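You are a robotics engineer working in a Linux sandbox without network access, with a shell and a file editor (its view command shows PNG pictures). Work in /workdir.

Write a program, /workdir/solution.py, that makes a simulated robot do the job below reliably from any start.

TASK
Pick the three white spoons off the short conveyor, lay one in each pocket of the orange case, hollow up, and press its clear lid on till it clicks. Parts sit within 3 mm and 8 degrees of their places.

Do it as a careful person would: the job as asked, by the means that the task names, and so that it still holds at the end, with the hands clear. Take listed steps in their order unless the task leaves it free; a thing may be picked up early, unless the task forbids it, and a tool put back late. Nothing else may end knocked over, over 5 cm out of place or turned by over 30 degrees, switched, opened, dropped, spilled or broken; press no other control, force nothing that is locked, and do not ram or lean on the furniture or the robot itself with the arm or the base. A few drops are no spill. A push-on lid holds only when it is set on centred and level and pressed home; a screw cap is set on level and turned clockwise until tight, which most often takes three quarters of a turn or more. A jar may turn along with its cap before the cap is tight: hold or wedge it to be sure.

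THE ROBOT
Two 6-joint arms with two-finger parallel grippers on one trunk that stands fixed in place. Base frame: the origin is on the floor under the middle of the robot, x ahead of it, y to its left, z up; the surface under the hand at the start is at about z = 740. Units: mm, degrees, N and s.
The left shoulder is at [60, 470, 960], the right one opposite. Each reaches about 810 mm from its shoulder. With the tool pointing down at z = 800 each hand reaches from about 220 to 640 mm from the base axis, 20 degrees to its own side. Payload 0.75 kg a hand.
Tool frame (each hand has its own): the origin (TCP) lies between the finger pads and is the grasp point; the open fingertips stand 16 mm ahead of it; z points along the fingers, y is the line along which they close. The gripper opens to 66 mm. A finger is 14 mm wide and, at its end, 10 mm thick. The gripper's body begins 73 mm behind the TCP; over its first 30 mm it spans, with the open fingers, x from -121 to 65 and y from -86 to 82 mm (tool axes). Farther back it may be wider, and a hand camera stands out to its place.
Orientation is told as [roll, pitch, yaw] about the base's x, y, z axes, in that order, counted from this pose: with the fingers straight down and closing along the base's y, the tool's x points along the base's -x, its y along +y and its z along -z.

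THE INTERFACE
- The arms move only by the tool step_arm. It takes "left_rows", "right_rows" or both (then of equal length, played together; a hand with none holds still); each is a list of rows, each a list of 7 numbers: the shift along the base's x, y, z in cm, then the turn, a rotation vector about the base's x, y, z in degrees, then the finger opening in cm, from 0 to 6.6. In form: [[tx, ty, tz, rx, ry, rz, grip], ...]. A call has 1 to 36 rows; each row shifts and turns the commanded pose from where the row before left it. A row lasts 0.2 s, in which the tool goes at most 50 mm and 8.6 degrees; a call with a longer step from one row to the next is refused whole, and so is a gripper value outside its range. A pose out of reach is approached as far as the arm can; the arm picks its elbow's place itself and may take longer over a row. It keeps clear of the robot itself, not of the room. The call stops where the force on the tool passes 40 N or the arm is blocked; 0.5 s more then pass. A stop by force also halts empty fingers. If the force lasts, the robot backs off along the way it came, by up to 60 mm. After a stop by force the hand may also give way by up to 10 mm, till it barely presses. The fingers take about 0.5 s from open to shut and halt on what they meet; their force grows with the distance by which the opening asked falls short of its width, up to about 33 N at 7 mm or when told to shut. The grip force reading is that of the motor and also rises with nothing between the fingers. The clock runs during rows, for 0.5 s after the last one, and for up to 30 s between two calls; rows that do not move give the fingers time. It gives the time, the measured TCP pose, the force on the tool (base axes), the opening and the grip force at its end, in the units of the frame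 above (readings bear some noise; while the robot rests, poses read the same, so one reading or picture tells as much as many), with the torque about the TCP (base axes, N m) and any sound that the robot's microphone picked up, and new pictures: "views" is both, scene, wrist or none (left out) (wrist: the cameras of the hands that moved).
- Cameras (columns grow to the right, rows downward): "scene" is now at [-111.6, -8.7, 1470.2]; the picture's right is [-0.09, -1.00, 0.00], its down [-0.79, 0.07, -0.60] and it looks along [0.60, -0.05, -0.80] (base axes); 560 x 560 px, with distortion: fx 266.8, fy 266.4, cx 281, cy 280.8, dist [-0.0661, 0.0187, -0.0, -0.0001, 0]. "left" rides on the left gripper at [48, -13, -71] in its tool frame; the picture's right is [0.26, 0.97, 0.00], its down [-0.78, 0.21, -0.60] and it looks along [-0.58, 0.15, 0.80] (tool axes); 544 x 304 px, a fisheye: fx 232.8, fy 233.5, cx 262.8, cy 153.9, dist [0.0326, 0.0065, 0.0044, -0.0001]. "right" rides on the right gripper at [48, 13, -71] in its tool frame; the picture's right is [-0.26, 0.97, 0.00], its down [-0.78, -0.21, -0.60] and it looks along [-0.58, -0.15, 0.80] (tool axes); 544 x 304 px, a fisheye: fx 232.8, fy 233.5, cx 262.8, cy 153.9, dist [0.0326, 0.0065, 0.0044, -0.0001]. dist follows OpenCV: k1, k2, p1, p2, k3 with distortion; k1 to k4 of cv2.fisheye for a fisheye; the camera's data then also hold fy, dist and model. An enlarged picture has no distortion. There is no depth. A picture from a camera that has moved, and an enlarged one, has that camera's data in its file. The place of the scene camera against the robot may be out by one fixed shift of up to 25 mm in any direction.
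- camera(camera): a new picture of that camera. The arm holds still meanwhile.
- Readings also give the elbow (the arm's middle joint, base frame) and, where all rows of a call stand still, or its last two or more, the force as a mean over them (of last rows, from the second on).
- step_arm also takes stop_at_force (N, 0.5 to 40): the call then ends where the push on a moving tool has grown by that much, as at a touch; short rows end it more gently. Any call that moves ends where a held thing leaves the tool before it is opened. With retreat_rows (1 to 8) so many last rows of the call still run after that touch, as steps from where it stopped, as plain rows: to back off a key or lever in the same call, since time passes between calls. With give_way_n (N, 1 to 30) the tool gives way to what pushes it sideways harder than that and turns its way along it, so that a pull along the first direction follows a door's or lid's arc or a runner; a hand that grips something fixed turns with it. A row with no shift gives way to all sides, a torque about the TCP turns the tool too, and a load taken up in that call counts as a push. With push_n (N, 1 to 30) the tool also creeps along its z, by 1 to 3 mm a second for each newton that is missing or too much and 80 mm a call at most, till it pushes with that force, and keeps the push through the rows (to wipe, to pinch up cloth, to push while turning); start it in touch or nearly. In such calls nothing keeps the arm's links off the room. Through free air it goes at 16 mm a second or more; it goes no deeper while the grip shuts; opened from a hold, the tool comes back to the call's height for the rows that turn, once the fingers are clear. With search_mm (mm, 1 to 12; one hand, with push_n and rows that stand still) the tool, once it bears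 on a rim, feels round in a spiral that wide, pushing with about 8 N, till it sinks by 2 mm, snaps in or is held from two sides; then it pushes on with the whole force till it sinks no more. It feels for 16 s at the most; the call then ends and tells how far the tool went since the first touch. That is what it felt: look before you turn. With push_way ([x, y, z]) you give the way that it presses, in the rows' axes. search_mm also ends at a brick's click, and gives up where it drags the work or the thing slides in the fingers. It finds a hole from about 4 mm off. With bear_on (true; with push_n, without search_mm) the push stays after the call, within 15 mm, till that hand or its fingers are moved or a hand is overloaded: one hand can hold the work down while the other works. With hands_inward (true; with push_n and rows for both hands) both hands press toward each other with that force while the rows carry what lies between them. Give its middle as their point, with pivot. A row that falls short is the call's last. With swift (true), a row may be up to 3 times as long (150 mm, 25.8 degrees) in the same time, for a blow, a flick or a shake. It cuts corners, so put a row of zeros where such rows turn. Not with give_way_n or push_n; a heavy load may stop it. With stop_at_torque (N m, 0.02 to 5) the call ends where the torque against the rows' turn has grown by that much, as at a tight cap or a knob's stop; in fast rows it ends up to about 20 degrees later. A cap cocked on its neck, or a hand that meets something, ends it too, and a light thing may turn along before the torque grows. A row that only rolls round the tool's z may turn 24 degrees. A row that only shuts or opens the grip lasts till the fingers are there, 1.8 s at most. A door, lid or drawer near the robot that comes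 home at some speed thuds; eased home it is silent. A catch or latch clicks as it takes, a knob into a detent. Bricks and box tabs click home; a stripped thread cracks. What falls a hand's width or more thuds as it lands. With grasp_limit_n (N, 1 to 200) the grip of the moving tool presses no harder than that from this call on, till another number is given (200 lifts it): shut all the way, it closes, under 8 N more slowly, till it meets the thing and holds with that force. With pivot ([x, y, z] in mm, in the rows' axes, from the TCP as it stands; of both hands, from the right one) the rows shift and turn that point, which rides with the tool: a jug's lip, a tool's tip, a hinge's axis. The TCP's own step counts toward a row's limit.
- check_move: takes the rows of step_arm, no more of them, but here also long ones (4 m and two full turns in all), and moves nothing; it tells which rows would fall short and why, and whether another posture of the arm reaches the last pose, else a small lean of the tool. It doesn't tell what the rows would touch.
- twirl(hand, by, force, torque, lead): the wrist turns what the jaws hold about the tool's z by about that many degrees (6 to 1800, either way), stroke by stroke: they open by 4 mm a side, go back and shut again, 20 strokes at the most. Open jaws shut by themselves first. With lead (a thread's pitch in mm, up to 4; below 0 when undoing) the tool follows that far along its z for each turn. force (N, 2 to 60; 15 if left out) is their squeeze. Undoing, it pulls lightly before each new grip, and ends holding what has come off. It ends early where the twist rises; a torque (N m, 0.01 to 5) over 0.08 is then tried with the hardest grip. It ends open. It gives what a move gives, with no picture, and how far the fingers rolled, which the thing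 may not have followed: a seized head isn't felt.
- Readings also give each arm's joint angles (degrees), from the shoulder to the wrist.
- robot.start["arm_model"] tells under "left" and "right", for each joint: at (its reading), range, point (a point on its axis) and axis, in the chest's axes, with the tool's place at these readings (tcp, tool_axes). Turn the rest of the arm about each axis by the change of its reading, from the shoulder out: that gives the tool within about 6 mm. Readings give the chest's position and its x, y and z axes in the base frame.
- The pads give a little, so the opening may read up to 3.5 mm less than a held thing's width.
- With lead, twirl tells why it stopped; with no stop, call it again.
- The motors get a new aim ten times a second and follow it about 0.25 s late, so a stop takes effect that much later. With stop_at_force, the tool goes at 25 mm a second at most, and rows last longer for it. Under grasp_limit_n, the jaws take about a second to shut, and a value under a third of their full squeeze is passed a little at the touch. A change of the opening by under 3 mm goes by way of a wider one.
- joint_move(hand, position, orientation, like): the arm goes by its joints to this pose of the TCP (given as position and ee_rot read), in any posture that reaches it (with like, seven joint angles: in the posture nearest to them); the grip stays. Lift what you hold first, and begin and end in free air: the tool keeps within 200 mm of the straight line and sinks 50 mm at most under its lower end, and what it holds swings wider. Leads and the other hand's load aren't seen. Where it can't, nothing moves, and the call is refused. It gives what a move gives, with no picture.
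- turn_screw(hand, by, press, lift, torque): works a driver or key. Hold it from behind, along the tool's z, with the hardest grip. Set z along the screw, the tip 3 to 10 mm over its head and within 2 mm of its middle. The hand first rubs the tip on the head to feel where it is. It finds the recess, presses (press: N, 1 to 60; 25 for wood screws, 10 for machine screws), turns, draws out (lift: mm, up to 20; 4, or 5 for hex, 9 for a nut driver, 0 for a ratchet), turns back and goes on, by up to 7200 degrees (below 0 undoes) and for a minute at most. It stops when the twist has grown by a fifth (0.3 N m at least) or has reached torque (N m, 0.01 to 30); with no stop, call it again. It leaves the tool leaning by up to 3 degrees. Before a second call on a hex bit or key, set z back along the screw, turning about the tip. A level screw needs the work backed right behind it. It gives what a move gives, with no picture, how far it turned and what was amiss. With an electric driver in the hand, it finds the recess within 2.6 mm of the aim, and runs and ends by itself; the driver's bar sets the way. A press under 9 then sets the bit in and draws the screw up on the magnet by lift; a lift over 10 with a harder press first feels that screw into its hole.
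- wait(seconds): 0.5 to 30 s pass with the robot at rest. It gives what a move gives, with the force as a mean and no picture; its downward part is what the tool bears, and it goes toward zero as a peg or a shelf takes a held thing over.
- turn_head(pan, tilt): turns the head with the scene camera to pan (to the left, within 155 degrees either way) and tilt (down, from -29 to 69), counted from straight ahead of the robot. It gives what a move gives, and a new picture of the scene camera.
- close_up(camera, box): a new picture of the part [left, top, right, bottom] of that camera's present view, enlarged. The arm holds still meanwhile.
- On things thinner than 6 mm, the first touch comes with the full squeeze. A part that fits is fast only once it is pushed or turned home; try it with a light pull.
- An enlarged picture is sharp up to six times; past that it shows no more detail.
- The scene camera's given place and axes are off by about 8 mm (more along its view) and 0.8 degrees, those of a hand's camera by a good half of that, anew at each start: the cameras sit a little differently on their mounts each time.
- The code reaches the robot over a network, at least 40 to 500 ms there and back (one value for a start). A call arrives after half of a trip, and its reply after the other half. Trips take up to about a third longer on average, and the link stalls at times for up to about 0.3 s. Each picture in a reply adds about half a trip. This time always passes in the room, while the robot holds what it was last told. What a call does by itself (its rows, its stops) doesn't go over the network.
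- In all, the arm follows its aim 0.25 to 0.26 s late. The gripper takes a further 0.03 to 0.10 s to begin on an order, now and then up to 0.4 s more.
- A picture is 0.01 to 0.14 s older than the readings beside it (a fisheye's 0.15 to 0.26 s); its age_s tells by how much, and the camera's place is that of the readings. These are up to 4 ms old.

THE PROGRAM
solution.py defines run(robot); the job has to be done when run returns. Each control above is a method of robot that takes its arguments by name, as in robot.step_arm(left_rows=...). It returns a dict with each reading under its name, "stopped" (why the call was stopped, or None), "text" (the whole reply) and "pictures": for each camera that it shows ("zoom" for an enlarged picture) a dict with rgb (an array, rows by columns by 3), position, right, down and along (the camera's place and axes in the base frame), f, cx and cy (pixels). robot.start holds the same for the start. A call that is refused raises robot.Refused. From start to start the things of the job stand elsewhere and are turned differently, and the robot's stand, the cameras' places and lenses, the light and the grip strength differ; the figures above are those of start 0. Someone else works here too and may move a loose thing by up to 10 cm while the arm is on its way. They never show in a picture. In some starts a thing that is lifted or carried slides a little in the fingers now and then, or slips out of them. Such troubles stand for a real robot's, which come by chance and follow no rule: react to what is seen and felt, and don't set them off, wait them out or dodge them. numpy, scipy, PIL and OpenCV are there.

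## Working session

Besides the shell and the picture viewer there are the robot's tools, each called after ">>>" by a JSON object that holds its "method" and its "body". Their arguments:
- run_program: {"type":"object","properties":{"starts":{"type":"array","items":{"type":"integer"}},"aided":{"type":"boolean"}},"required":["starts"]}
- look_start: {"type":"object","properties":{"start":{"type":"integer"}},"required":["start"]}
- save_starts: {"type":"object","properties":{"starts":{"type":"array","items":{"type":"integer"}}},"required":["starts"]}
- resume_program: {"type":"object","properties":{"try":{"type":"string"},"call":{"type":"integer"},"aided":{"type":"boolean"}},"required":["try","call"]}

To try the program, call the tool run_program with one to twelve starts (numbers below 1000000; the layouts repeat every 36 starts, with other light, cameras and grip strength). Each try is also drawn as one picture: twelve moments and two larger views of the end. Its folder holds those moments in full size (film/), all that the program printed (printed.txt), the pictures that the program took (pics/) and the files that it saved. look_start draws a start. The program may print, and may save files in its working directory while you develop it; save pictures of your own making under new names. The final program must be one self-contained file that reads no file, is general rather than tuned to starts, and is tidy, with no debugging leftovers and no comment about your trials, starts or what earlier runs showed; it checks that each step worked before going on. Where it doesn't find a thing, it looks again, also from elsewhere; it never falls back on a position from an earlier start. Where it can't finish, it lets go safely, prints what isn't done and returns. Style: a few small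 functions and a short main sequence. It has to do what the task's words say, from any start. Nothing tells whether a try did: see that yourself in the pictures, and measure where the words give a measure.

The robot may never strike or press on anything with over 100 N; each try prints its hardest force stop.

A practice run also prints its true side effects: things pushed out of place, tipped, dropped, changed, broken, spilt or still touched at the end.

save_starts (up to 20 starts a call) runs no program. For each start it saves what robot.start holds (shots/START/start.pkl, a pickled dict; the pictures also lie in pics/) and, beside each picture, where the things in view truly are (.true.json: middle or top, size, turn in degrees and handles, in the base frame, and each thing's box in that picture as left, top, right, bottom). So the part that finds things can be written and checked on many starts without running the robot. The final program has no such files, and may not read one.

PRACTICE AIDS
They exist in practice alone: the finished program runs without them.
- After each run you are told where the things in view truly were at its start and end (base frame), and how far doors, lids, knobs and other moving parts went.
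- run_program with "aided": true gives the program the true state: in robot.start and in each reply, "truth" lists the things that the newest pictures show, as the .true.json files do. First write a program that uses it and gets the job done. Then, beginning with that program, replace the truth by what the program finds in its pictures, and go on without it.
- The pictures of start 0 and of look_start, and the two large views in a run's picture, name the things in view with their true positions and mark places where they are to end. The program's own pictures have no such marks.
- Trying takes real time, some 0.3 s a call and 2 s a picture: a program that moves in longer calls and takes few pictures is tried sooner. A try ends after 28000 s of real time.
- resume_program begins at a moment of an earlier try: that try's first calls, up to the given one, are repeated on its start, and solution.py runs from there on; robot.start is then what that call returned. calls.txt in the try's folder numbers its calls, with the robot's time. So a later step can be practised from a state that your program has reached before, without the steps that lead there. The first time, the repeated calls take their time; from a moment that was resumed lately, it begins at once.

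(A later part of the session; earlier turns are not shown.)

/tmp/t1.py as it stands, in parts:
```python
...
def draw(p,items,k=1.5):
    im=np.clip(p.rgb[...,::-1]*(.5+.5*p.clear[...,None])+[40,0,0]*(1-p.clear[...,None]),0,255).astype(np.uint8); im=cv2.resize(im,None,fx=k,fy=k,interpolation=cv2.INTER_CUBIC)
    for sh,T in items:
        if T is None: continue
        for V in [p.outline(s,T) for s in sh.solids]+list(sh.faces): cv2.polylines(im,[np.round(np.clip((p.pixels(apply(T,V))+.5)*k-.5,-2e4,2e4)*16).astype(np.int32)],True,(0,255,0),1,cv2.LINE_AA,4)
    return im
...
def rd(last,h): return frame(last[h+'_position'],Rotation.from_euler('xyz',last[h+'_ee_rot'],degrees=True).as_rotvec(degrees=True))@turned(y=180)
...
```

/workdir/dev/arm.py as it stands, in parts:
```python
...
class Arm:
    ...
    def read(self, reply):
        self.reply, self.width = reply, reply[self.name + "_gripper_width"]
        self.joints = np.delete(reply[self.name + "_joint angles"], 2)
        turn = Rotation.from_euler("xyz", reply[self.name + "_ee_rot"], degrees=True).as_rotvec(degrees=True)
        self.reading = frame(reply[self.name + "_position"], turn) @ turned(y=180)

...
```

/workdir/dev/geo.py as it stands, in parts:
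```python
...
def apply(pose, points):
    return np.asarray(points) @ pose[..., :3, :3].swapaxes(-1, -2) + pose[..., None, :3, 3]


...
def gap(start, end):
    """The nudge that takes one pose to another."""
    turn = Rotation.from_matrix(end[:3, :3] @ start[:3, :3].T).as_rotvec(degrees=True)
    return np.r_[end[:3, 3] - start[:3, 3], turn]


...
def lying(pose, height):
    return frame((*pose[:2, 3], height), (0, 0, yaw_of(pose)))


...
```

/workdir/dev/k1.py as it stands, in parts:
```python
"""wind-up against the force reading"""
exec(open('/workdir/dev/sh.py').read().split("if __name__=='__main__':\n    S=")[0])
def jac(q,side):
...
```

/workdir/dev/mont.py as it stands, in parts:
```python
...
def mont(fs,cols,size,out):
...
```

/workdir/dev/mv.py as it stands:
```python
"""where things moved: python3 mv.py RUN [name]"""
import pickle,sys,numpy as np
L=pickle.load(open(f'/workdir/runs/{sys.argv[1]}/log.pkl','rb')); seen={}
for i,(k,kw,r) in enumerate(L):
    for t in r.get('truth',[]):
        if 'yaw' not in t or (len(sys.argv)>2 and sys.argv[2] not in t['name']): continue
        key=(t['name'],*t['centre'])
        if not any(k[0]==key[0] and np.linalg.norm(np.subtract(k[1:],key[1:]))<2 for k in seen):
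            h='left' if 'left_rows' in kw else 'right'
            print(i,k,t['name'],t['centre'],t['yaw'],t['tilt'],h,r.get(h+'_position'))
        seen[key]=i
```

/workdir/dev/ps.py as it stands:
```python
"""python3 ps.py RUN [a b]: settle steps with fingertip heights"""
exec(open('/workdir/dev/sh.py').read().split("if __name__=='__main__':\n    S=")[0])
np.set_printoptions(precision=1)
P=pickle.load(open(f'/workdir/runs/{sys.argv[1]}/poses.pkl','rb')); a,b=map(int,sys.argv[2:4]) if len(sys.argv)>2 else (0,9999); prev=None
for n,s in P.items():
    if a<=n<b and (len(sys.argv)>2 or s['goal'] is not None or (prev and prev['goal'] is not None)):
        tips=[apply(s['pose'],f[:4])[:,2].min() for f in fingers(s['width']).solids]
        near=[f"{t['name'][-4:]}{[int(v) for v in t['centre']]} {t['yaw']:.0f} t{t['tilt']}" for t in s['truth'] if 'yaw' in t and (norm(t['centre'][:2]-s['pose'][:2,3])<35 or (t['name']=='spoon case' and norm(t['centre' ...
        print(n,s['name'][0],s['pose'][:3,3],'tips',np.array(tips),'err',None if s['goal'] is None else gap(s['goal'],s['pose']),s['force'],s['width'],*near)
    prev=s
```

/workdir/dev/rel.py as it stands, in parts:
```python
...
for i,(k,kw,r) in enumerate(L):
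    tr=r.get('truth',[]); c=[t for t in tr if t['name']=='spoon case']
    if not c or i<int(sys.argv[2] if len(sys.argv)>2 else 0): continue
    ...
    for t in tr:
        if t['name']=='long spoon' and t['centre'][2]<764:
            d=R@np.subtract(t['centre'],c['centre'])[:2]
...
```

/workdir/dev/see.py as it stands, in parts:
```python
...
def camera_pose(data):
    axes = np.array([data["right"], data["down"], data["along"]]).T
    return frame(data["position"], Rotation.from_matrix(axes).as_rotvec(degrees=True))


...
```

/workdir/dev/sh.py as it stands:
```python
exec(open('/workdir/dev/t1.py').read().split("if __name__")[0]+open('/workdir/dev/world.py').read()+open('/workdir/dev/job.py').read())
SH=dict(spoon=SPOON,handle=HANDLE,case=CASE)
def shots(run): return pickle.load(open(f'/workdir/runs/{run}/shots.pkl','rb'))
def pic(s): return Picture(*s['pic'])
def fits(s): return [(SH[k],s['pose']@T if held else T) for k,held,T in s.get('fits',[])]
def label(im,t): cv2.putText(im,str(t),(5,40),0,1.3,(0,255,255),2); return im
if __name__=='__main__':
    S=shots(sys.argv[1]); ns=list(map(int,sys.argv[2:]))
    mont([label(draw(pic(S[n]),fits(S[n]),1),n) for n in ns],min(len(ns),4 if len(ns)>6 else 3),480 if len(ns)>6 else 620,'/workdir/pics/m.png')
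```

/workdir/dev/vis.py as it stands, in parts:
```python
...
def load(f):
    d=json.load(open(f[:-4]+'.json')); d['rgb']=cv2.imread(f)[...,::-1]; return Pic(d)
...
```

View /workdir/pics/m.png

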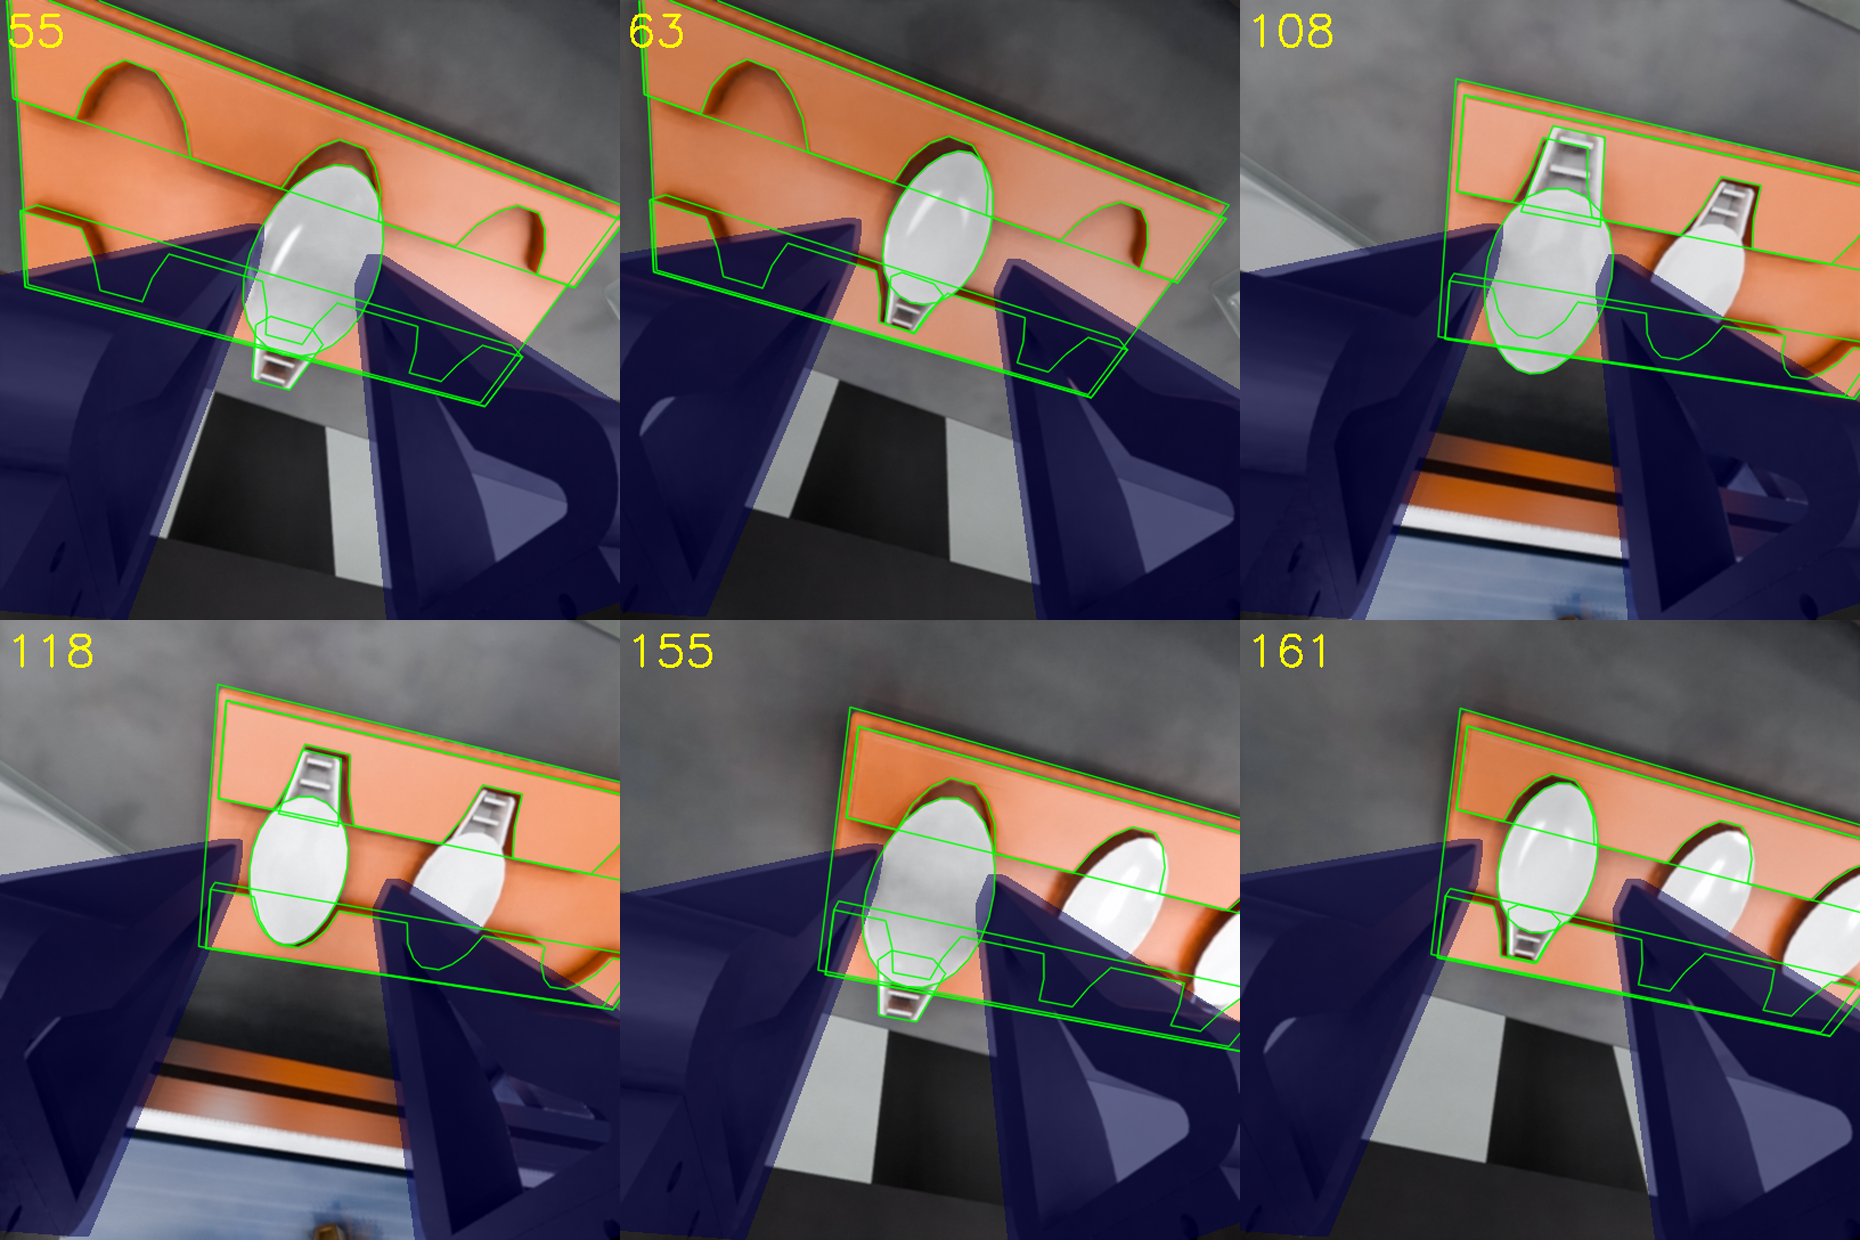

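```bash
cd /workdir/dev && cat > k3.py <<'EOF'
"""estimated against true spoon-to-case offsets, in tool axes"""
exec(open('/workdir/dev/sh.py').read().split("if __name__=='__main__':\n    S=")[0])
np.set_printoptions(precision=1)
A=[]
for run_ in sys.argv[1:]:
    S=shots(run_); P=pickle.load(open(f'/workdir/runs/{run_}/poses.pkl','rb'))
    for n,s in S.items():
        f=s.get('fits',[])
        if len(f)==2 and f[0][:2]==('spoon',True) and s['pose'][2,3]<830:
            held,case=f[0][2],f[1][2]; o=[]; m=n
            ks=[n-1]
            while m+1 in P and P[m+1]['opening']==0: m+=1; ks.append(m)
            for k in ks:
                p=P[k]; sp=p['pose']@held; c=apply(sp,[(0,0,4)])[0]
                ts=[t for t in p['truth'] if t['name']=='long spoon' and norm(t['centre']-c)<15]; tc=[t for t in p['truth'] if t['name']=='spoon case']
                if not ts or not tc: continue
                t=min(ts,key=lambda t:norm(t['centre']-c)); e=np.subtract(t['centre'],tc[0]['centre'])-(c-case[:3,3]-(0,0,10.5))
                H=lying(p['pose'],0)[:3,:3]; o.append(f"{H.T@e}t{t['tilt']}")
                A.append([s['name']=='left',k==ks[0],*(H.T@e)])
            print(run_[-2:],n,s['name'][0],f"lean{np.degrees(np.arcsin(s['pose'][2,0])):.0f} flip{int(held[0,0]>0)}",held[:3,3],*o)
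A=np.array(A)
for l in(1,0):
    for first in(1,0): B=A[(A[:,0]==l)&(A[:,1]==first),2:]; print(l,first,len(B),B.mean(0),B.std(0))
EOF
python3 k3.py 023_start{36,47,66,45,44,52} 022_start38 022_start39
```

```text
36 64 l lean0 flip0 [ 2.6  0.3 18.3] [-1.   0.9  0.7]t2 [-1.5  1.   0.1]t1 [-1.4  1.3  0.3]t1 [-1.5  1.3  0.3]t1 [-1.2  0.8  0.1]t1
36 91 l lean10 flip0 [ 4.9  0.2 20.3] [-1.2  0.6 -0. ]t1 [-0.7  0.8  0. ]t1 [-0.5  0.9  0.1]t0 [-1.4  1.   0.2]t1 [-1.6  0.5  0.9]t1 [-0.6  1.1  0. ]t0
36 119 r lean18 flip0 [-1.2 -0.7 23.1] [ 2.2 -0.6  0.4]t4 [ 1.9 -0.3  1. ]t4 [ 2.1 -0.2  0.8]t4 [ 1.7 -0.9  0. ]t3 [ 2.5 -0.7  0.4]t4 [ 2.9 -0.5  1.2]t9
36 148 l lean30 flip0 [-0.5 -0.4 21.9] [-1.2  0.3  0.5]t2 [-1.8  0.9  1.1]t2 [-1.3  0.6  0.8]t2 [-1.3  0.8  1.1]t2 [-1.6  0.3  1.1]t1 [-1.3  0.1  0.4]t2
36 175 l lean12 flip0 [ 3.4  0.  21. ] [-2.   0.3  0.2]t2 [-1.9  0.5  0.6]t1 [-1.9  0.2 -0.2]t1 [-1.5  0.7  0.1]t1 [-2.3  0.3  0.1]t1 [-1.9  0.8  0. ]t1
47 55 l lean7 flip1 [-3.9 -0.1 17.4] [-1.4 -2.2 -1.3]t4 [-0.7 -2.4 -1.3]t3 [-1.7 -2.1 -1.6]t3 [-1.3 -3.2 -0.7]t3 [-1.8 -3.  -1.1]t3 [-1.8 -2.4 -1.2]t4
47 83 l lean7 flip1 [-2.7 -0.5 17.6] [-0.4 -2.9 -2. ]t7 [-0.5 -3.3 -1.4]t6 [-0.6 -2.5 -1.2]t6 [ 0.  -3.1 -2.1]t6
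47 108 l lean10 flip0 [ 1.3 -0.4 20.1] [ 0.6 -0.2 -0.4]t1 [ 0.7 -0.1  0.4]t1 [ 0.7  0.  -0.8]t0 [ 0.3  0.7 -0. ]t0 [ 0.8 -0.   0.1]t1 [ 1.1 -0.3  0.5]t1 [0.8 0.3 0.4]t0 [ 0.3  0.2 -0.1]t1
47 155 l lean9 flip1 [-7.8  0.1 17.1] [-0.1 -2.4  0.7]t1 [ 0.6 -2.5  0.3]t1 [ 0.5 -1.6  0.2]t1 [-0.1 -1.5  0. ]t1
66 51 r lean10 flip0 [ 5.1  0.  20.3] [-0.3  2.7  0.5]t2 [-0.4  3.3  0.4]t1 [-0.7  2.9 -0.4]t0 [-0.9  2.8  0.5]t0 [-0.8  3.4 -0.4]t1 [-0.7  3.2  0.2]t0 [0.  2.7 0.3]t5 [-0.4  2.6  0.3]t5
66 81 l lean12 flip0 [ 1.1 -0.2 19.2] [ 1.8 -2.5  0.3]t1 [ 1.8 -2.8  0.3]t1 [ 1.  -2.1  0.5]t1 [ 1.2 -2.9  1.4]t4
66 104 l lean-21 flip1 [-1.2  0.1 19.6] [ 0.  -0.2 -0.6]t2 [-1.   0.7  0.5]t9 [-0.7 -0.3  0.2]t9 [-0.7  0.4 -0. ]t9 [-0.   0.7  1. ]t10 [-0.4 -1.6  2.7]t12 [-6.9 -1.9  4.3]t46 [-9.8 -1.7  4.4]t63 [-7.  -1.8  2.9]t60 [-7.8 -1.6  2.6]t63 [-7.2 -1.1  2.3]t63 [-7.  -1.5  2. ]t63 [-7.8 -1.   1.6]t63
45 111 l lean2 flip1 [-2.3  0.1 21.2] [ 0.3 -3.2  0.4]t2 [ 0.9 -2.9 -0. ]t1 [ 0.9 -3.   0.6]t1 [ 0.8 -3.4  0.3]t1 [ 0.5 -2.8  0.2]t1 [ 1.1 -3.2 -0.3]t1 [ 0.8 -2.9  0.6]t1 [ 0.3 -3.5 -0.2]t1 [ 0.8 -3.4  0.8]t3
45 139 l lean1 flip0 [ 3.8 -0.1 18.6] [-0.9  0.5  0.4]t1 [-0.6 -0.4  0.3]t0 [-1.2  0.4  0.6]t1
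44 63 l lean10 flip0 [-1.1  0.  20.4] [ 2.3 -0.5  1.2]t1 [ 2.1 -0.7  0.7]t1 [ 1.2 -0.5  0.7]t1 [ 1.7 -0.4  1.2]t1 [ 1.8 -1.   0.7]t2 [ 1.9 -0.9  1.8]t8
44 89 r lean19 flip0 [-1.7 -0.4 22.8] [-0.3  0.1  1.7]t10 [-0.3 -0.2  1.7]t9 [-0.6 -0.3  1.9]t9 [-0.1  0.2  1.9]t9 [-0.9  0.4  1.9]t10 [-0.3  0.2  2. ]t9 [-0.4 -0.3  1.4]t8 [-0.1 -0.4  1.6]t9 [-1.   0.5  1.9]t9
44 136 l lean-30 flip1 [ 0.7 -0.1 19.6] [-2.  -0.2 -1.9]t1 [-2.3 -0.9 -2.2]t1 [ 0.1 -2.  -2.3]t1 [-0.5 -1.6 -2.1]t1 [-0.8 -1.9 -2.9]t1
44 161 l lean-32 flip1 [ 3.4 -0.6 19.9] [-2.3 -0.8 -1.1]t2 [-2.5 -0.7 -1.8]t1 [-0.5 -1.8 -2.7]t2 [-0.3 -2.1 -3. ]t1 [-0.1 -2.4 -2.1]t1
44 185 l lean-31 flip1 [ 5.6  0.6 21.2] [-1.8 -0.6 -1.1]t2 [-2.7 -0.5 -1.9]t2 [-2.7 -0.4 -1.4]t9
52 57 l lean-1 flip0 [ 4.7  0.  17.4] [ 0.1  0.4 -0.1]t1 [0.  0.1 0.3]t1 [-0.  -0.2 -0.8]t1 [-0.6  0.4 -0.1]t0 [-0.4  0.6 -0.6]t1 [-0.4  0.3 -0.3]t1
52 82 r lean-10 flip0 [ 3.6  0.  18.1] [-0.7  0.7 -0.9]t1 [-0.4  1.2  0. ]t0 [-0.6  0.9 -0.8]t0 [-0.   0.4 -0.4]t0 [ 0.   1.2 -0.9]t0 [-0.4  0.6 -0.8]t0 [-0.4  1.1 -0.4]t0 [-0.3  0.4 -0.5]t0 [ 0.5  1.2 -0.4]t1 [-0.1  0.5 -0.8]t0
38 50 l lean1 flip1 [-3.4  0.3 17.5] [0.1 2.9 0.2]t0 [-0.2  2.7  0.7]t1 [0.5 2.5 1. ]t1 [-0.2  3.2  1.3]t1
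38 103 l lean19 flip1 [-2.3  0.6 19.2] [-0.9  2.3  0.8]t1 [-0.6  2.6  0.4]t2 [0.1 3.  0.5]t2 [0.2 2.8 1. ]t2 [-0.3  2.7  0.3]t2 [-0.2  2.8  0.2]t2 [-0.1  2.5  0.6]t1 [-0.8  0.3  0.1]t2 [0.  0.4 0.4]t2
38 156 l lean28 flip1 [-3.4 -0.3 20.1] [-1.1  1.5  0.8]t2 [-1.   1.3  0.3]t2 [-1.3  1.1  0.1]t1 [-0.9  1.4  0.4]t1 [-1.   1.2  0.3]t1 [-1.5  0.9  0.8]t2 [-1.6  1.4  1.3]t2 [-0.9  0.7  0.8]t2 [-1.3  1.2  0.8]t2 [-1.5  1.2  0.4]t2
39 53 l lean5 flip0 [ 7.7 -0.3 20.8] [-0.6 -0.4  0.4]t3 [-0.2 -0.4  1.4]t2 [-0.5 -0.7  1.5]t2 [-0.1 -0.5  0.7]t2 [-0.6 -0.8  0.9]t2 [ 1.  -1.   1.2]t2
39 81 l lean10 flip1 [-2.6  0.1 20.3] [-2.  -1.1  1. ]t1 [-1.8 -0.8  1.3]t1 [-2.2 -1.1  0.4]t1 [-1.9 -1.4  1.1]t1 [-2.2 -1.4  1.1]t1 [-2.6 -1.4  0.6]t1 [-2.6 -0.9  0.6]t1
39 133 l lean-0 flip0 [ 8.8 -0.  18.9] [-0.2  0.1  0.1]t0 [-0.  -0.3  0.9]t1 [-0.3  0.  -0. ]t0 [-0.1 -0.2  0.7]t0 [0.2 0.4 0.3]t0
1 1 23 [-0.6 -0.3 -0. ] [1.1 1.5 0.9]
1 0 117 [-0.9 -0.4  0.3] [2.  1.6 1.2]
0 1 4 [0.2 0.7 0.4] [1.1 1.2 0.9]
0 0 29 [0.1 0.9 0.5] [1.1 1.3 1. ]
```

```bash
cd /workdir/dev && cat > k4.py <<'EOF'
exec(open('/workdir/dev/sh.py').read().split("if __name__=='__main__':\n    S=")[0])
np.set_printoptions(precision=1)
for run_ in sys.argv[1:]:
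    S=shots(run_); P=pickle.load(open(f'/workdir/runs/{run_}/poses.pkl','rb'))
    for h in('left','right'):
        G=np.array([gap(inv(P[n-1]['pose'])@P[n-1]['pose'],inv(P[n-1]['pose'])@s['pose']) for n,s in S.items() if n-1 in P and s['name']==h])
        print(run_,h,len(G),G.mean(0),G.std(0),abs(G).max(0))
S=shots('023_start47'); P=pickle.load(open(f'/workdir/runs/023_start47/poses.pkl','rb'))
for n in(53,55,63,81,83,89,106,108,118,153,155,161):
    s=S[n]; print(n,gap(P[n-1]['pose'],s['pose']),[ (k,held,gap(np.eye(4),T if held else inv(s['pose'])@T)[:3]) for k,held,T in s['fits']])
EOF
python3 k4.py 023_start{36,47,66,45,44,52}
```

```text
023_start36 left 27 [-1.7 -0.2 -0.3 -0.  -0.  -0. ] [0.7 0.5 0.3 0.  0.  0. ] [2.4 1.3 1.2 0.1 0.1 0.1]
023_start36 right 15 [ 1.3  0.4 -0.  -0.1 -0.  -0. ] [0.8 0.9 0.4 0.1 0.  0. ] [2.4 1.4 0.6 0.2 0.1 0.1]
023_start47 left 27 [ 0.1  1.6  0.1 -0.   0.1 -0.1] [0.6 0.8 0.3 0.1 0.1 0. ] [1.1 2.7 0.8 0.1 0.2 0.2]
023_start47 right 20 [ 1.5 -0.6  0.3 -0.1  0.  -0. ] [0.7 0.6 0.2 0.  0.  0. ] [2.2 2.2 0.8 0.1 0.1 0.1]
023_start66 left 19 [ 0.5  1.   0.2 -0.   0.  -0.1] [0.6 0.8 0.2 0.  0.  0. ] [1.5 2.5 0.7 0.1 0.1 0.1]
023_start66 right 15 [-0.5 -1.1  0.3  0.  -0.  -0. ] [0.7 1.  0.4 0.  0.  0. ] [1.8 2.4 1.1 0.1 0.1 0.1]
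023_start45 left 27 [-0.5  1.1 -0.3 -0.1  0.  -0.1] [0.8 1.2 0.5 0.1 0.2 0.1] [2.  3.3 1.9 0.5 0.7 0.2]
023_start45 right 6 [ 0.2 -1.2  0.9 -0.1  0.  -0. ] [0.5 0.5 0.2 0.1 0.1 0.1] [1.2 1.9 1.3 0.2 0.1 0.1]
023_start44 left 29 [ 0.6  0.4  0.2 -0.  -0.   0.1] [0.8 0.4 0.3 0.1 0.1 0.1] [2.2 1.5 0.8 0.2 0.3 0.3]
023_start44 right 17 [-0.9 -0.9  0.1  0.1  0.   0. ] [0.7 0.9 0.3 0.1 0.  0. ] [2.2 2.  0.8 0.3 0.1 0.1]
023_start52 left 12 [-0.1  0.5  0.  -0.1 -0.   0. ] [0.8 0.8 0.4 0.1 0.1 0.1] [1.4 2.1 0.8 0.2 0.3 0.2]
023_start52 right 13 [ 0.3 -1.6  0.4 -0.   0.1  0. ] [0.9 1.1 0.5 0.1 0.  0. ] [2.1 3.1 1.2 0.1 0.2 0.1]
53 [-0.  -2.7  0.  -0.1 -0.1  0. ] [('spoon', np.True_, array([-4.1, -0.2, 17.5])), ('case', np.False_, array([-13.7,   4.5, 139.8]))]
55 [-0.3 -2.4 -0.6 -0.1 -0.1  0.1] [('spoon', np.True_, array([-3.9, -0.1, 17.4])), ('case', np.False_, array([-6.9,  3. , 57.4]))]
63 [ 0.  -2.6 -0.4 -0.1 -0.1  0. ] [('case', np.False_, array([-7.7,  0.6, 64.6])), ('spoon', np.False_, array([-6.7,  2.5, 49.5]))]
81 [-0.1 -2.3  0.  -0.  -0.1  0.1] [('spoon', np.True_, array([-2.7, -0.3, 17.9])), ('case', np.False_, array([ -9.3,  -5.2, 135.4]))]
83 [-0.1 -2.5 -0.  -0.  -0.1  0. ] [('spoon', np.True_, array([-2.7, -0.5, 17.6])), ('case', np.False_, array([-4.9,  4. , 59. ]))]
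89 [ 0.  -2.3  0.1 -0.1 -0.1  0.1] [('case', np.False_, array([-9.5, -1.5, 64.6])), ('spoon', np.False_, array([-7.4,  0.2, 49.7]))]
106 [-0.4  0.1 -0.  -0.  -0.   0. ] [('spoon', np.True_, array([ 1.2, -0.4, 20.1])), ('case', np.False_, array([ -5.5,  59.6, 139.1]))]
108 [-0.1  0.2 -0.  -0.   0.   0.1] [('spoon', np.True_, array([ 1.3, -0.4, 20.1])), ('case', np.False_, array([-7. , 60.1, 64.6]))]
118 [-0.1 -0.1 -0.1  0.  -0.   0.1] [('case', np.False_, array([-3.8, 59.6, 67.3])), ('spoon', np.False_, array([-5.3, -2.2, 52.2]))]
153 [-0.1 -2.3 -0.1 -0.1 -0.1  0. ] [('spoon', np.True_, array([-7.9,  0.2, 17. ])), ('case', np.False_, array([-10.4,  57.9, 141.5]))]
155 [-0.3 -2.3 -0.4 -0.1 -0.2  0. ] [('spoon', np.True_, array([-7.8,  0.1, 17.1])), ('case', np.False_, array([-11.1,  64.3,  54.5]))]
161 [-0.4 -2.4 -0.2 -0.1 -0.2  0. ] [('case', np.False_, array([-14.2,  59.2,  65.1])), ('spoon', np.False_, array([-12.6,   1.1,  52.1]))]
```

```bash
cd /workdir/dev && cat > k5.py <<'EOF'
exec(open('/workdir/dev/sh.py').read().split("if __name__=='__main__':\n    S=")[0])
np.set_printoptions(precision=2)
for run_ in sys.argv[1:]:
    L=pickle.load(open(f'/workdir/runs/{run_}/log.pkl','rb'))
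    for h in('left','right'):
        A=[];b=[];Rr=[]
        for i,(k,kw,r) in enumerate(L):
            if k=='close_up' and kw['camera']==h and L[i-1][0]=='step_arm':
                T=rd(L[i-1][2],h); C=camera_pose(r['pictures']['zoom']); A.append(np.c_[T[:3,:3],np.eye(3)]); b.append(C[:3,3]-T[:3,3]); Rr.append(inv(T)@C); keys=list(r.keys())
        A=np.concatenate(A); b=np.concatenate(b); x=np.linalg.lstsq(A,b,rcond=None)[0]; res=(A@x-b).reshape(-1,3)
        M=inv(rd(L[0][2],h))@camera_pose(L[0][2]['pictures'][h])
        print(run_,h,x,'res',res.std(0),abs(res).max(0),'start',M[:3,3],'rot',np.array([gap(M,m)[3:] for m in Rr]).std(0))
print(keys)
EOF
python3 k5.py 023_start{36,47,66,45,44,52}
```

```text
023_start36 left [ 48.09 -12.74 -71.1   -1.07  -0.08  -0.33] res [0.17 0.17 0.17] [0.37 0.53 0.31] start [ 49.04 -12.66 -70.73] rot [0.04 0.04 0.03]
023_start36 right [ 48.03  12.8  -70.87   1.27  -0.26   0.03] res [0.13 0.09 0.22] [0.29 0.2  0.53] start [ 46.84  12.65 -70.76] rot [0.05 0.03 0.04]
023_start47 left [ 48.02 -12.74 -70.89  -0.26  -1.1   -0.13] res [0.14 0.16 0.22] [0.28 0.36 0.48] start [ 48.27 -13.89 -70.84] rot [0.07 0.07 0.04]
023_start47 right [ 48.04  12.7  -71.01   0.76   1.14  -0.1 ] res [0.16 0.16 0.1 ] [0.35 0.32 0.19] start [ 47.31  13.93 -70.78] rot [0.05 0.04 0.04]
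023_start66 left [ 48.15 -12.77 -71.19   0.63  -0.89  -0.4 ] res [0.16 0.17 0.14] [0.33 0.35 0.29] start [ 47.56 -13.75 -70.79] rot [0.04 0.03 0.04]
023_start66 right [ 47.98  12.73 -70.8   -0.37   1.19   0.1 ] res [0.22 0.11 0.31] [0.45 0.28 1.04] start [ 48.42  13.86 -71.13] rot [0.04 0.04 0.03]
023_start45 left [ 48.18 -12.71 -71.18  -0.43  -1.17  -0.4 ] res [0.31 0.27 0.47] [1.12 0.69 2.12] start [ 48.44 -13.78 -70.59] rot [0.15 0.17 0.06]
023_start45 right [ 48.05  12.76 -70.71   0.89   0.94   0.18] res [0.18 0.16 0.15] [0.29 0.22 0.29] start [ 47.07  13.64 -70.95] rot [0.1  0.06 0.06]
023_start44 left [ 48.02 -12.66 -70.96   0.93  -0.35  -0.13] res [0.17 0.18 0.19] [0.38 0.65 0.54] start [ 47.02 -13.25 -70.75] rot [0.05 0.07 0.06]
023_start44 right [ 48.    12.69 -71.01  -0.98   0.74  -0.08] res [0.17 0.24 0.15] [0.36 0.52 0.38] start [ 49.27  13.19 -71.05] rot [0.08 0.04 0.04]
023_start52 left [ 48.07 -12.65 -70.86   0.1   -1.26  -0.16] res [0.26 0.21 0.25] [0.59 0.51 0.48] start [ 48.11 -13.73 -70.67] rot [0.07 0.11 0.05]
023_start52 right [ 48.09  12.7  -71.07   0.49   1.46  -0.13] res [0.13 0.11 0.34] [0.23 0.2  1.09] start [ 47.51  14.55 -70.96] rot [0.05 0.04 0.03]
['stopped', 'text', '1.35 times; it has an f, cx and cy of its own', 'truth', 'pictures']
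```

```bash
cd /workdir/dev && cat ../runs/023_start45/printed.txt | cut -c1-190 | head -75; python3 mv.py 023_start45 | head -50; python3 ps.py 023_start52 98 110 | cut -c1-220
```

```text
calibrated 34 [array([ 0. ,  0.1, -0.1,  1.9,  0.1,  0.8]), array([ 1.2,  0.4, -0.1, -3.2, -0.3, -2. ])] [array([-7.4,  4.8,  5.7,  0.2, -0.2, -0.7]), array([ 1.6,  0.6,  0.2, -0.2,  0.6, -0
survey 36 89.3 case (350.2 338.1 740.0 y-105.4 r-0.0 p0.1) lid (304.2 1.5 740.0 y90.1 r-0.0 p0.0) [(463, 328, 810), (489, 89, 810), (469, -16, 810)] set()
plan 36 spoon left from (358.1 367.1 754.0 y-15.4 r-0.1 p-0.0) lean -0 roll 0 to 0
    38 spoon case (350.7 340.4 739.9 y-105.5 r-0.0 p0.0) d [ 0.5  2.2 -0.2 -0.1] 0.75 true [352.0, 345.0, 750.0] y-104.0 t0
      settle 42 3 [ 0.2 -0.5  0.7 -0.1 -0.1  0.1] [-0.3, -0.7, -5.1]
survey 48 116.7 case (340.6 340.8 740.1 y-101.2 r0.1 p0.1) lid (304.2 1.4 740.0 y89.3 r-0.0 p-0.0) [(463, 328, 810), (489, 89, 810), (469, -16, 810)] set()
plan 48 spoon left from (346.4 370.2 754.0 y-11.2 r-0.1 p0.1) lean -0 roll 0 to 0
    50 spoon case (340.8 342.9 739.7 y-101.1 r0.1 p0.1) d [ 0.1  2.1 -0.4  0.1] 0.77 true [342.0, 347.0, 750.0] y-100.0 t0
      settle 55 4 [ 0.7  0.1 -0.7  0.   0.2  0.1] [-3.3, 0.6, 3.2]
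survey 61 140.4 case (340.4 340.9 740.1 y-101.0 r0.1 p0.1) lid (304.3 1.5 740.0 y89.7 r-0.0 p-0.0) [(463, 328, 810), (489, 89, 810), (469, -16, 810)] set()
plan 61 spoon left from (346.1 370.3 754.0 y-11.0 r-0.1 p0.1) lean -0 roll 0 to 0
    63 spoon case (340.4 342.9 739.7 y-101.0 r0.1 p0.0) d [-0.   2.1 -0.4 -0. ] 0.72 true [342.0, 347.0, 750.0] y-100.0 t0
      settle 66 2 [ 0.2  0.3 -0.1  0.2 -0.2 -0.2] [-4.8, 2.4, 2.1]
survey 72 161.6 case (340.4 340.9 740.1 y-101.0 r0.1 p0.1) lid (304.2 1.5 740.0 y90.2 r-0.0 p0.0) [(463, 328, 810), (489, 89, 810), (469, -16, 810)] set()
plan 72 spoon left from (346.1 370.3 754.0 y-11.0 r-0.1 p0.1) lean -0 roll 0 to 0
    74 spoon case (339.4 343.1 739.4 y-101.0 r0.1 p0.0) d [-1.   2.3 -0.7 -0. ] 0.74 true [342.0, 347.0, 750.0] y-100.0 t0
      settle 77 2 [ 0.   1.2  1.  -0.1  0.1 -0.2] [-0.6, 1.8, -4.4]
survey 83 182.9 case (337.4 341.7 740.1 y-99.6 r0.0 p0.0) lid (304.3 1.5 740.0 y89.5 r-0.0 p-0.0) [(463, 328, 810), (489, 89, 810), (469, -16, 810)] set()
plan 83 spoon left from (462.9 327.8 810.0 y-131.2 r-0.0 p0.0) lean -0 roll 0 to 2
    85 long spoon (467.9 329.0 809.7 y-131.6 r0.1 p-0.1) d [ 5.1  1.3 -0.2 -0.4] 0.92 true [469.0, 338.0, 814.0] y-130.0 t0
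    87 long spoon (467.4 329.2 809.6 y-131.6 r0.1 p-0.1) d [-0.5  0.1 -0.1 -0. ] 0.88 true [469.0, 338.0, 814.0] y-130.0 t0
      settle 90 3 [-0.5 -0.6 -0.6 -0.2  0.3  0.2] [1.7, -1.4, -3.5]
    gripped 91 33.0 7.2
  # 93 208.4 stopped in row 24 (left hand): the held thing left the tool; the commanded pose is now the 
Starting the step again: stopped in row 24 (left hand): the held thing left the tool; the commanded pose is now the measured one
survey 96 212.3 case (337.4 341.7 740.1 y-99.5 r0.1 p0.0) lid (304.2 1.5 740.0 y89.3 r-0.0 p-0.0) [(489, 89, 810), (469, -16, 810), (414, 317, 740)] set()
plan 96 spoon left from (488.9 89.1 810.0 y161.5 r0.0 p0.0) lean -0 roll 0 to 2
    98 long spoon (498.5 89.1 808.6 y161.2 r-0.1 p0.3) d [ 9.6 -0.  -1.3 -0.4] 0.77 true [502.0, 96.0, 814.0] y163.0 t0
    100 long spoon (498.7 89.2 808.7 y161.2 r-0.2 p0.5) d [0.3 0.1 0.  0. ] 0.79 true [502.0, 96.0, 814.0] y163.0 t0
      settle 105 5 [-0.6 -1.3 -0.6 -0.2  0.  -0. ] [-0.4, 0.1, -3.8]
    gripped 106 33.0 7.0
    109 held long spoon [ 0.5 -0.5  0.9 -0.4 -2.   0.4] 0.60 true [332.0, 286.0, 867.0] y-6.0 t2
    109 spoon case (337.1 339.8 739.4 y-99.5 r0.1 p0.0) d [-0.3 -1.9 -0.7 -0. ] 0.90 true [339.0, 348.0, 750.0] y-98.0 t0
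    111 held long spoon [ 0.5  0.6  2.  -0.   3.4 -1.8] 0.79 true [326.0, 288.0, 781.0] y-7.0 t2
    111 spoon case (336.9 340.7 738.7 y-99.5 r0.1 p0.0) d [-0.2  0.9 -0.7  0.1] 0.78 true [339.0, 348.0, 750.0] y-98.0 t0
      settle 118 7 [-0.2  0.7 -1.4  0.   0.1 -0.1] [0.0, 0.8, 2.5]
      settle 119 1 [-0.7  0.8 -0.8 -0.  -0.  -0. ] [2.6, 0.1, 2.3]
    122 spoon case (337.5 340.6 739.4 y-99.5 r0.1 p0.0) d [ 0.6 -0.1  0.7 -0.1] 0.73 true [339.0, 348.0, 750.0] y-98.0 t0
    122 long spoon (326.2 279.4 753.8 y-11.5 r-0.2 p0.2) d [-1.3 -2.   0.4 -1.9] 0.76 true [329.0, 286.0, 758.0] y-10.0 t0
Starting the step again: the spoon has not gone down into its pocket
survey 127 275.3 case (337.2 341.5 740.1 y-99.6 r0.1 p-0.0) lid (304.3 1.5 740.0 y89.7 r-0.0 p-0.0) [(469, -16, 810), (414, 317, 740), (325, 281, 754)] set()
plan 127 spoon left from (324.9 280.8 754.0 y-11.1 r0.0 p-0.0) lean -0 roll 0 to 2
    129 long spoon (326.8 281.9 753.7 y-11.3 r0.0 p-0.1) d [ 1.9  1.1 -0.3 -0.3] 0.79 true [329.0, 286.0, 758.0] y-10.0 t0
    131 long spoon (327.7 282.1 753.3 y-11.3 r0.3 p-0.2) d [ 0.9  0.2 -0.4  0. ] 0.80 true [329.0, 286.0, 758.0] y-10.0 t0
      settle 133 2 [-0.6  0.8 -0.3 -0.1  0.3 -0.2] [-4.7, 1.8, 1.7]
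    gripped 134 32.9 7.3
    137 held long spoon [ 0.5 -0.1  0.3  0.2 -0.4 -1. ] 0.89 true [330.0, 285.0, 860.0] y-8.0 t1
    137 spoon case (338.0 343.1 739.8 y-99.7 r0.1 p-0.0) d [ 0.8  1.6 -0.3 -0.1] 0.76 true [339.0, 348.0, 750.0] y-98.0 t0
    139 held long spoon [ 0.   0.  -0.1 -0.1  0.3 -0.1] 0.91 true [327.0, 288.0, 784.0] y-9.0 t1
    139 spoon case (338.7 343.5 738.8 y-99.6 r0.1 p-0.0) d [ 0.7  0.4 -1.   0. ] 0.75 true [339.0, 348.0, 750.0] y-98.0 t0
      settle 140 1 [-0.  -0.1 -0.8 -0.  -0.  -0.1] [0.5, -1.1, 3.2]
      settle 141 1 [ 0.5  0.8  0.4  0.3 -0.1  0.2] [0.9, -0.6, 2.7]
    144 spoon case (338.5 343.5 739.1 y-99.7 r0.1 p-0.0) d [-0.2 -0.   0.3 -0. ] 0.79 true [339.0, 348.0, 750.0] y-98.0 t0
    144 long spoon (329.2 285.4 753.4 y-9.7 r-0.1 p-0.2) d [ 0.8  1.   0.3 -0. ] 0.92 true [331.0, 290.0, 758.0] y-8.0 t0
survey 148 312.1 case (337.3 341.6 740.1 y-99.6 r0.1 p0.0) lid (304.3 1.5 740.0 y89.8 r-0.0 p-0.0) [(469, -16, 810), (414, 317, 740)] {2}
plan 148 spoon left from (413.8 317.0 740.0 y-130.6 r-0.0 p0.0) lean 10 roll 0 to 1
    150 FAILED spot long spoon expected (413.8 317.0 740.0 y-130.6 r-0.0 p0.0) last (432.7 322.2 739.9 y-110.5 r0.0 p-0.0) 0.11 true [419.0, 324.0, 744.0] y-130.0 t0
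Starting the step again: a thing is no longer where it was
survey 153 332.0 case (337.3 341.6 740.1 y-99.6 r0.1 p0.0) lid (304.2 1.5 740.0 y89.8 r-0.0 p-0.0) [(469, -16, 810), (414, 317, 740)] {2}
plan 153 spoon left from (413.8 317.0 740.0 y-130.6 r-0.0 p0.0) lean 10 roll 0 to 1
    155 FAILED spot long spoon expected (413.8 317.0 740.0 y-130.6 r-0.0 p0.0) last (424.1 320.3 740.1 y-148.9 r0.0 p-0.0) 0.16 true [419.0, 324.0, 744.0] y-130.0 t0
Starting the step again: a thing is no longer where it was
survey 158 351.6 case (337.3 341.6 740.1 y-99.6 r0.1 p0.0) lid (304.3 1.5 740.0 y89.7 r-0.0 p-0.0) [(469, -16, 810), (414, 317, 740)] {2}
plan 158 spoon left from (413.8 317.0 740.0 y-130.6 r-0.0 p0.0) lean 10 roll 0 to 1
    160 FAILED spot long spoon expected (413.8 317.0 740.0 y-130.6 r-0.0 p0.0) last (434.1 322.8 740.0 y-110.8 r0.0 p0.0) 0.17 true [419.0, 324.0, 744.0] y-130.0 t0
Starting the step again: a thing is no longer where it was
survey 163 371.4 case (337.3 341.6 740.1 y-99.6 r0.1 p0.0) lid (304.3 1.5 740.0 y89.4 r-0.0 p-0.0) [(469, -16, 810), (414, 317, 740)] {2}
plan 163 spoon left from (413.8 317.0 740.0 y-130.6 r-0.0 p0.0) lean 10 roll 0 to 1
    165 FAILED spot long spoon expected (413.8 317.0 740.0 y-130.6 r-0.0 p0.0) last (433.8 323.4 739.9 y-110.4 r-0.0 p-0.0) 0.10 true [419.0, 324.0, 744.0] y-130.0 t0
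Starting the step again: a thing is no longer where it was
survey 168 391.2 case (337.3 341.6 740.1 y-99.6 r0.1 p0.0) lid (304.3 1.5 740.0 y90.0 r-0.0 p0.0) [(469, -16, 810), (414, 317, 740)] {2}
plan 168 spoon left from (413.8 317.0 740.0 y-130.6 r-0.0 p0.0) lean 10 roll 0 to 1
    170 FAILED spot long spoon expected (413.8 317.0 740.0 y-130.6 r-0.0 p0.0) last (434.0 323.7 739.9 y-110.6 r0.0 p-0.0) 0.11 true [419.0, 324.0, 744.0] y-130.0 t0
Starting the step again: a thing is no longer where it was
Not done: 1 of 3 spoons are in their pockets, and the lid is not pressed on.
0 start spoon case [352.0, 345.0, 750.0] -104.0 0 right [401.9, -585.5, 952.4]
0 start long spoon [469.0, 338.0, 814.0] -130.0 0 right [401.9, -585.5, 952.4]
0 start long spoon [502.0, 96.0, 814.0] 163.0 0 right [401.9, -585.5, 952.4]
0 start long spoon [484.0, -12.0, 814.0] 92.0 0 right [401.9, -585.5, 952.4]
0 start case lid [313.0, 2.0, 757.0] -90.0 0 right [401.9, -585.5, 952.4]
0 start long scorched spoon [505.0, 195.0, 814.0] 38.0 0 right [401.9, -585.5, 952.4]
5 step_arm long scorched spoon [500.0, -100.0, 814.0] -160.0 0 right [382.0, -332.6, 1052.4]
43 step_arm spoon case [343.0, 347.0, 750.0] -100.0 0 left [340.8, 378.1, 775.4]
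78 step_arm spoon case [340.0, 348.0, 750.0] -99.0 0 left [337.2, 378.2, 774.5]
91 step_arm long spoon [472.0, 337.0, 814.0] -127.0 0 left [468.3, 331.3, 829.1]
92 step_arm long spoon [469.0, 336.0, 857.0] -125.0 0 left [466.8, 331.7, 871.7]
93 step_arm long spoon [419.0, 324.0, 744.0] -130.0 0 left [336.3, 286.7, 877.9]
106 step_arm long spoon [503.0, 94.0, 815.0] 164.0 0 left [501.3, 94.2, 830.3]
107 step_arm long spoon [502.0, 94.0, 855.0] 164.0 0 left [500.6, 94.1, 870.3]
108 step_arm long spoon [332.0, 286.0, 867.0] -6.0 2 left [335.8, 286.3, 883.0]
110 step_arm long spoon [326.0, 288.0, 781.0] -7.0 2 left [328.2, 287.0, 797.1]
112 step_arm long spoon [330.0, 289.0, 768.0] -8.0 1 left [332.4, 288.0, 784.3]
113 step_arm long spoon [330.0, 287.0, 769.0] -8.0 1 left [332.6, 286.0, 784.6]
114 step_arm long spoon [331.0, 283.0, 771.0] -8.0 1 left [333.6, 282.6, 787.0]
115 step_arm long spoon [329.0, 285.0, 767.0] -8.0 1 left [332.0, 283.9, 783.0]
116 step_arm long spoon [332.0, 285.0, 769.0] -8.0 1 left [334.3, 284.4, 785.5]
119 step_arm long spoon [329.0, 286.0, 760.0] -8.0 3 left [331.6, 285.4, 775.5]
120 step_arm long spoon [329.0, 286.0, 758.0] -10.0 0 left [330.2, 286.2, 774.9]
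135 step_arm long spoon [329.0, 287.0, 859.0] -9.0 0 left [334.2, 286.2, 872.6]
136 step_arm long spoon [330.0, 285.0, 860.0] -8.0 1 left [334.8, 284.2, 872.9]
138 step_arm long spoon [327.0, 288.0, 784.0] -9.0 1 left [332.1, 287.4, 797.4]
141 step_arm long spoon [331.0, 289.0, 761.0] -8.0 1 left [335.3, 288.0, 774.3]
142 step_arm long spoon [331.0, 290.0, 758.0] -8.0 0 left [334.8, 288.0, 774.1]
99 r [494.4 -65.9 857.7] tips [837.9 842.7] err None [-8.4, -9.9, 0.3] 44.5 poon[512, -65, 814] -53 t0
101 r [515.1 -73.3 848. ] tips [827.4 834. ] err None [3.4, 4.5, 2.0] 44.5 poon[512, -65, 814] -53 t0
103 r [513.9 -71.5 835.6] tips [815.  821.5] err [-0.5 -1.2  5.6  0.2 -0.1  0.2] [0.7, 0.7, 2.6] 44.5 poon[512, -65, 814] -53 t0
104 r [513.7 -71.7 832.6] tips [812.  818.4] err [-0.7 -1.3  2.5 -0.1  0.2  0.1] [-7.0, -6.8, 5.8] 45.0 poon[512, -65, 814] -53 t0
105 r [513.5 -71.3 833.1] tips [812.4 819. ] err [-0.9 -0.9  3.1 -0.  -0.1  0.2] [10.7, 10.7, 0.9] 44.9 poon[512, -65, 814] -53 t0
106 r [512.  -66.9 836.4] tips [818.9 819.2] err None [7.3, 9.1, 0.8] 0.4 poon[520, -57, 815] -50 t9
107 r [512.2 -67.6 838.8] tips [818.  824.9] err None [1.7, 1.9, 0.6] 44.7 poon[521, -57, 814] -51 t0
108 r [511.5 -68.5 864.2] tips [843.8 849.9] err None [-2.5, -2.4, -3.2] 44.7 poon[521, -57, 814] -51 t0
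109 r [ 333.6 -498.6 1016.1] tips [ 997.6 1000. ] err None [5.8, -0.5, 1.1] 66.0
```

```bash
cd /workdir/dev && python3 - <<'EOF'
import sys; sys.argv=['x']
exec(open('/workdir/dev/sh.py').read().split("if __name__=='__main__':\n    S=")[0])
o=[]
for r,ns in(('023_start66',range(121,133)),('023_start44',range(194,206)),('023_start45',(150,)),('023_start52',(100,102)),('023_start66',(87,))):
    S=shots(r)
    for n in ns:
        if n in S: o.append(label(draw(pic(S[n]),fits(S[n]),1),r[-2:]+' '+str(n)))
mont(o,4,480,'/workdir/pics/m.png')
EOF
```

```text
(no output)
```

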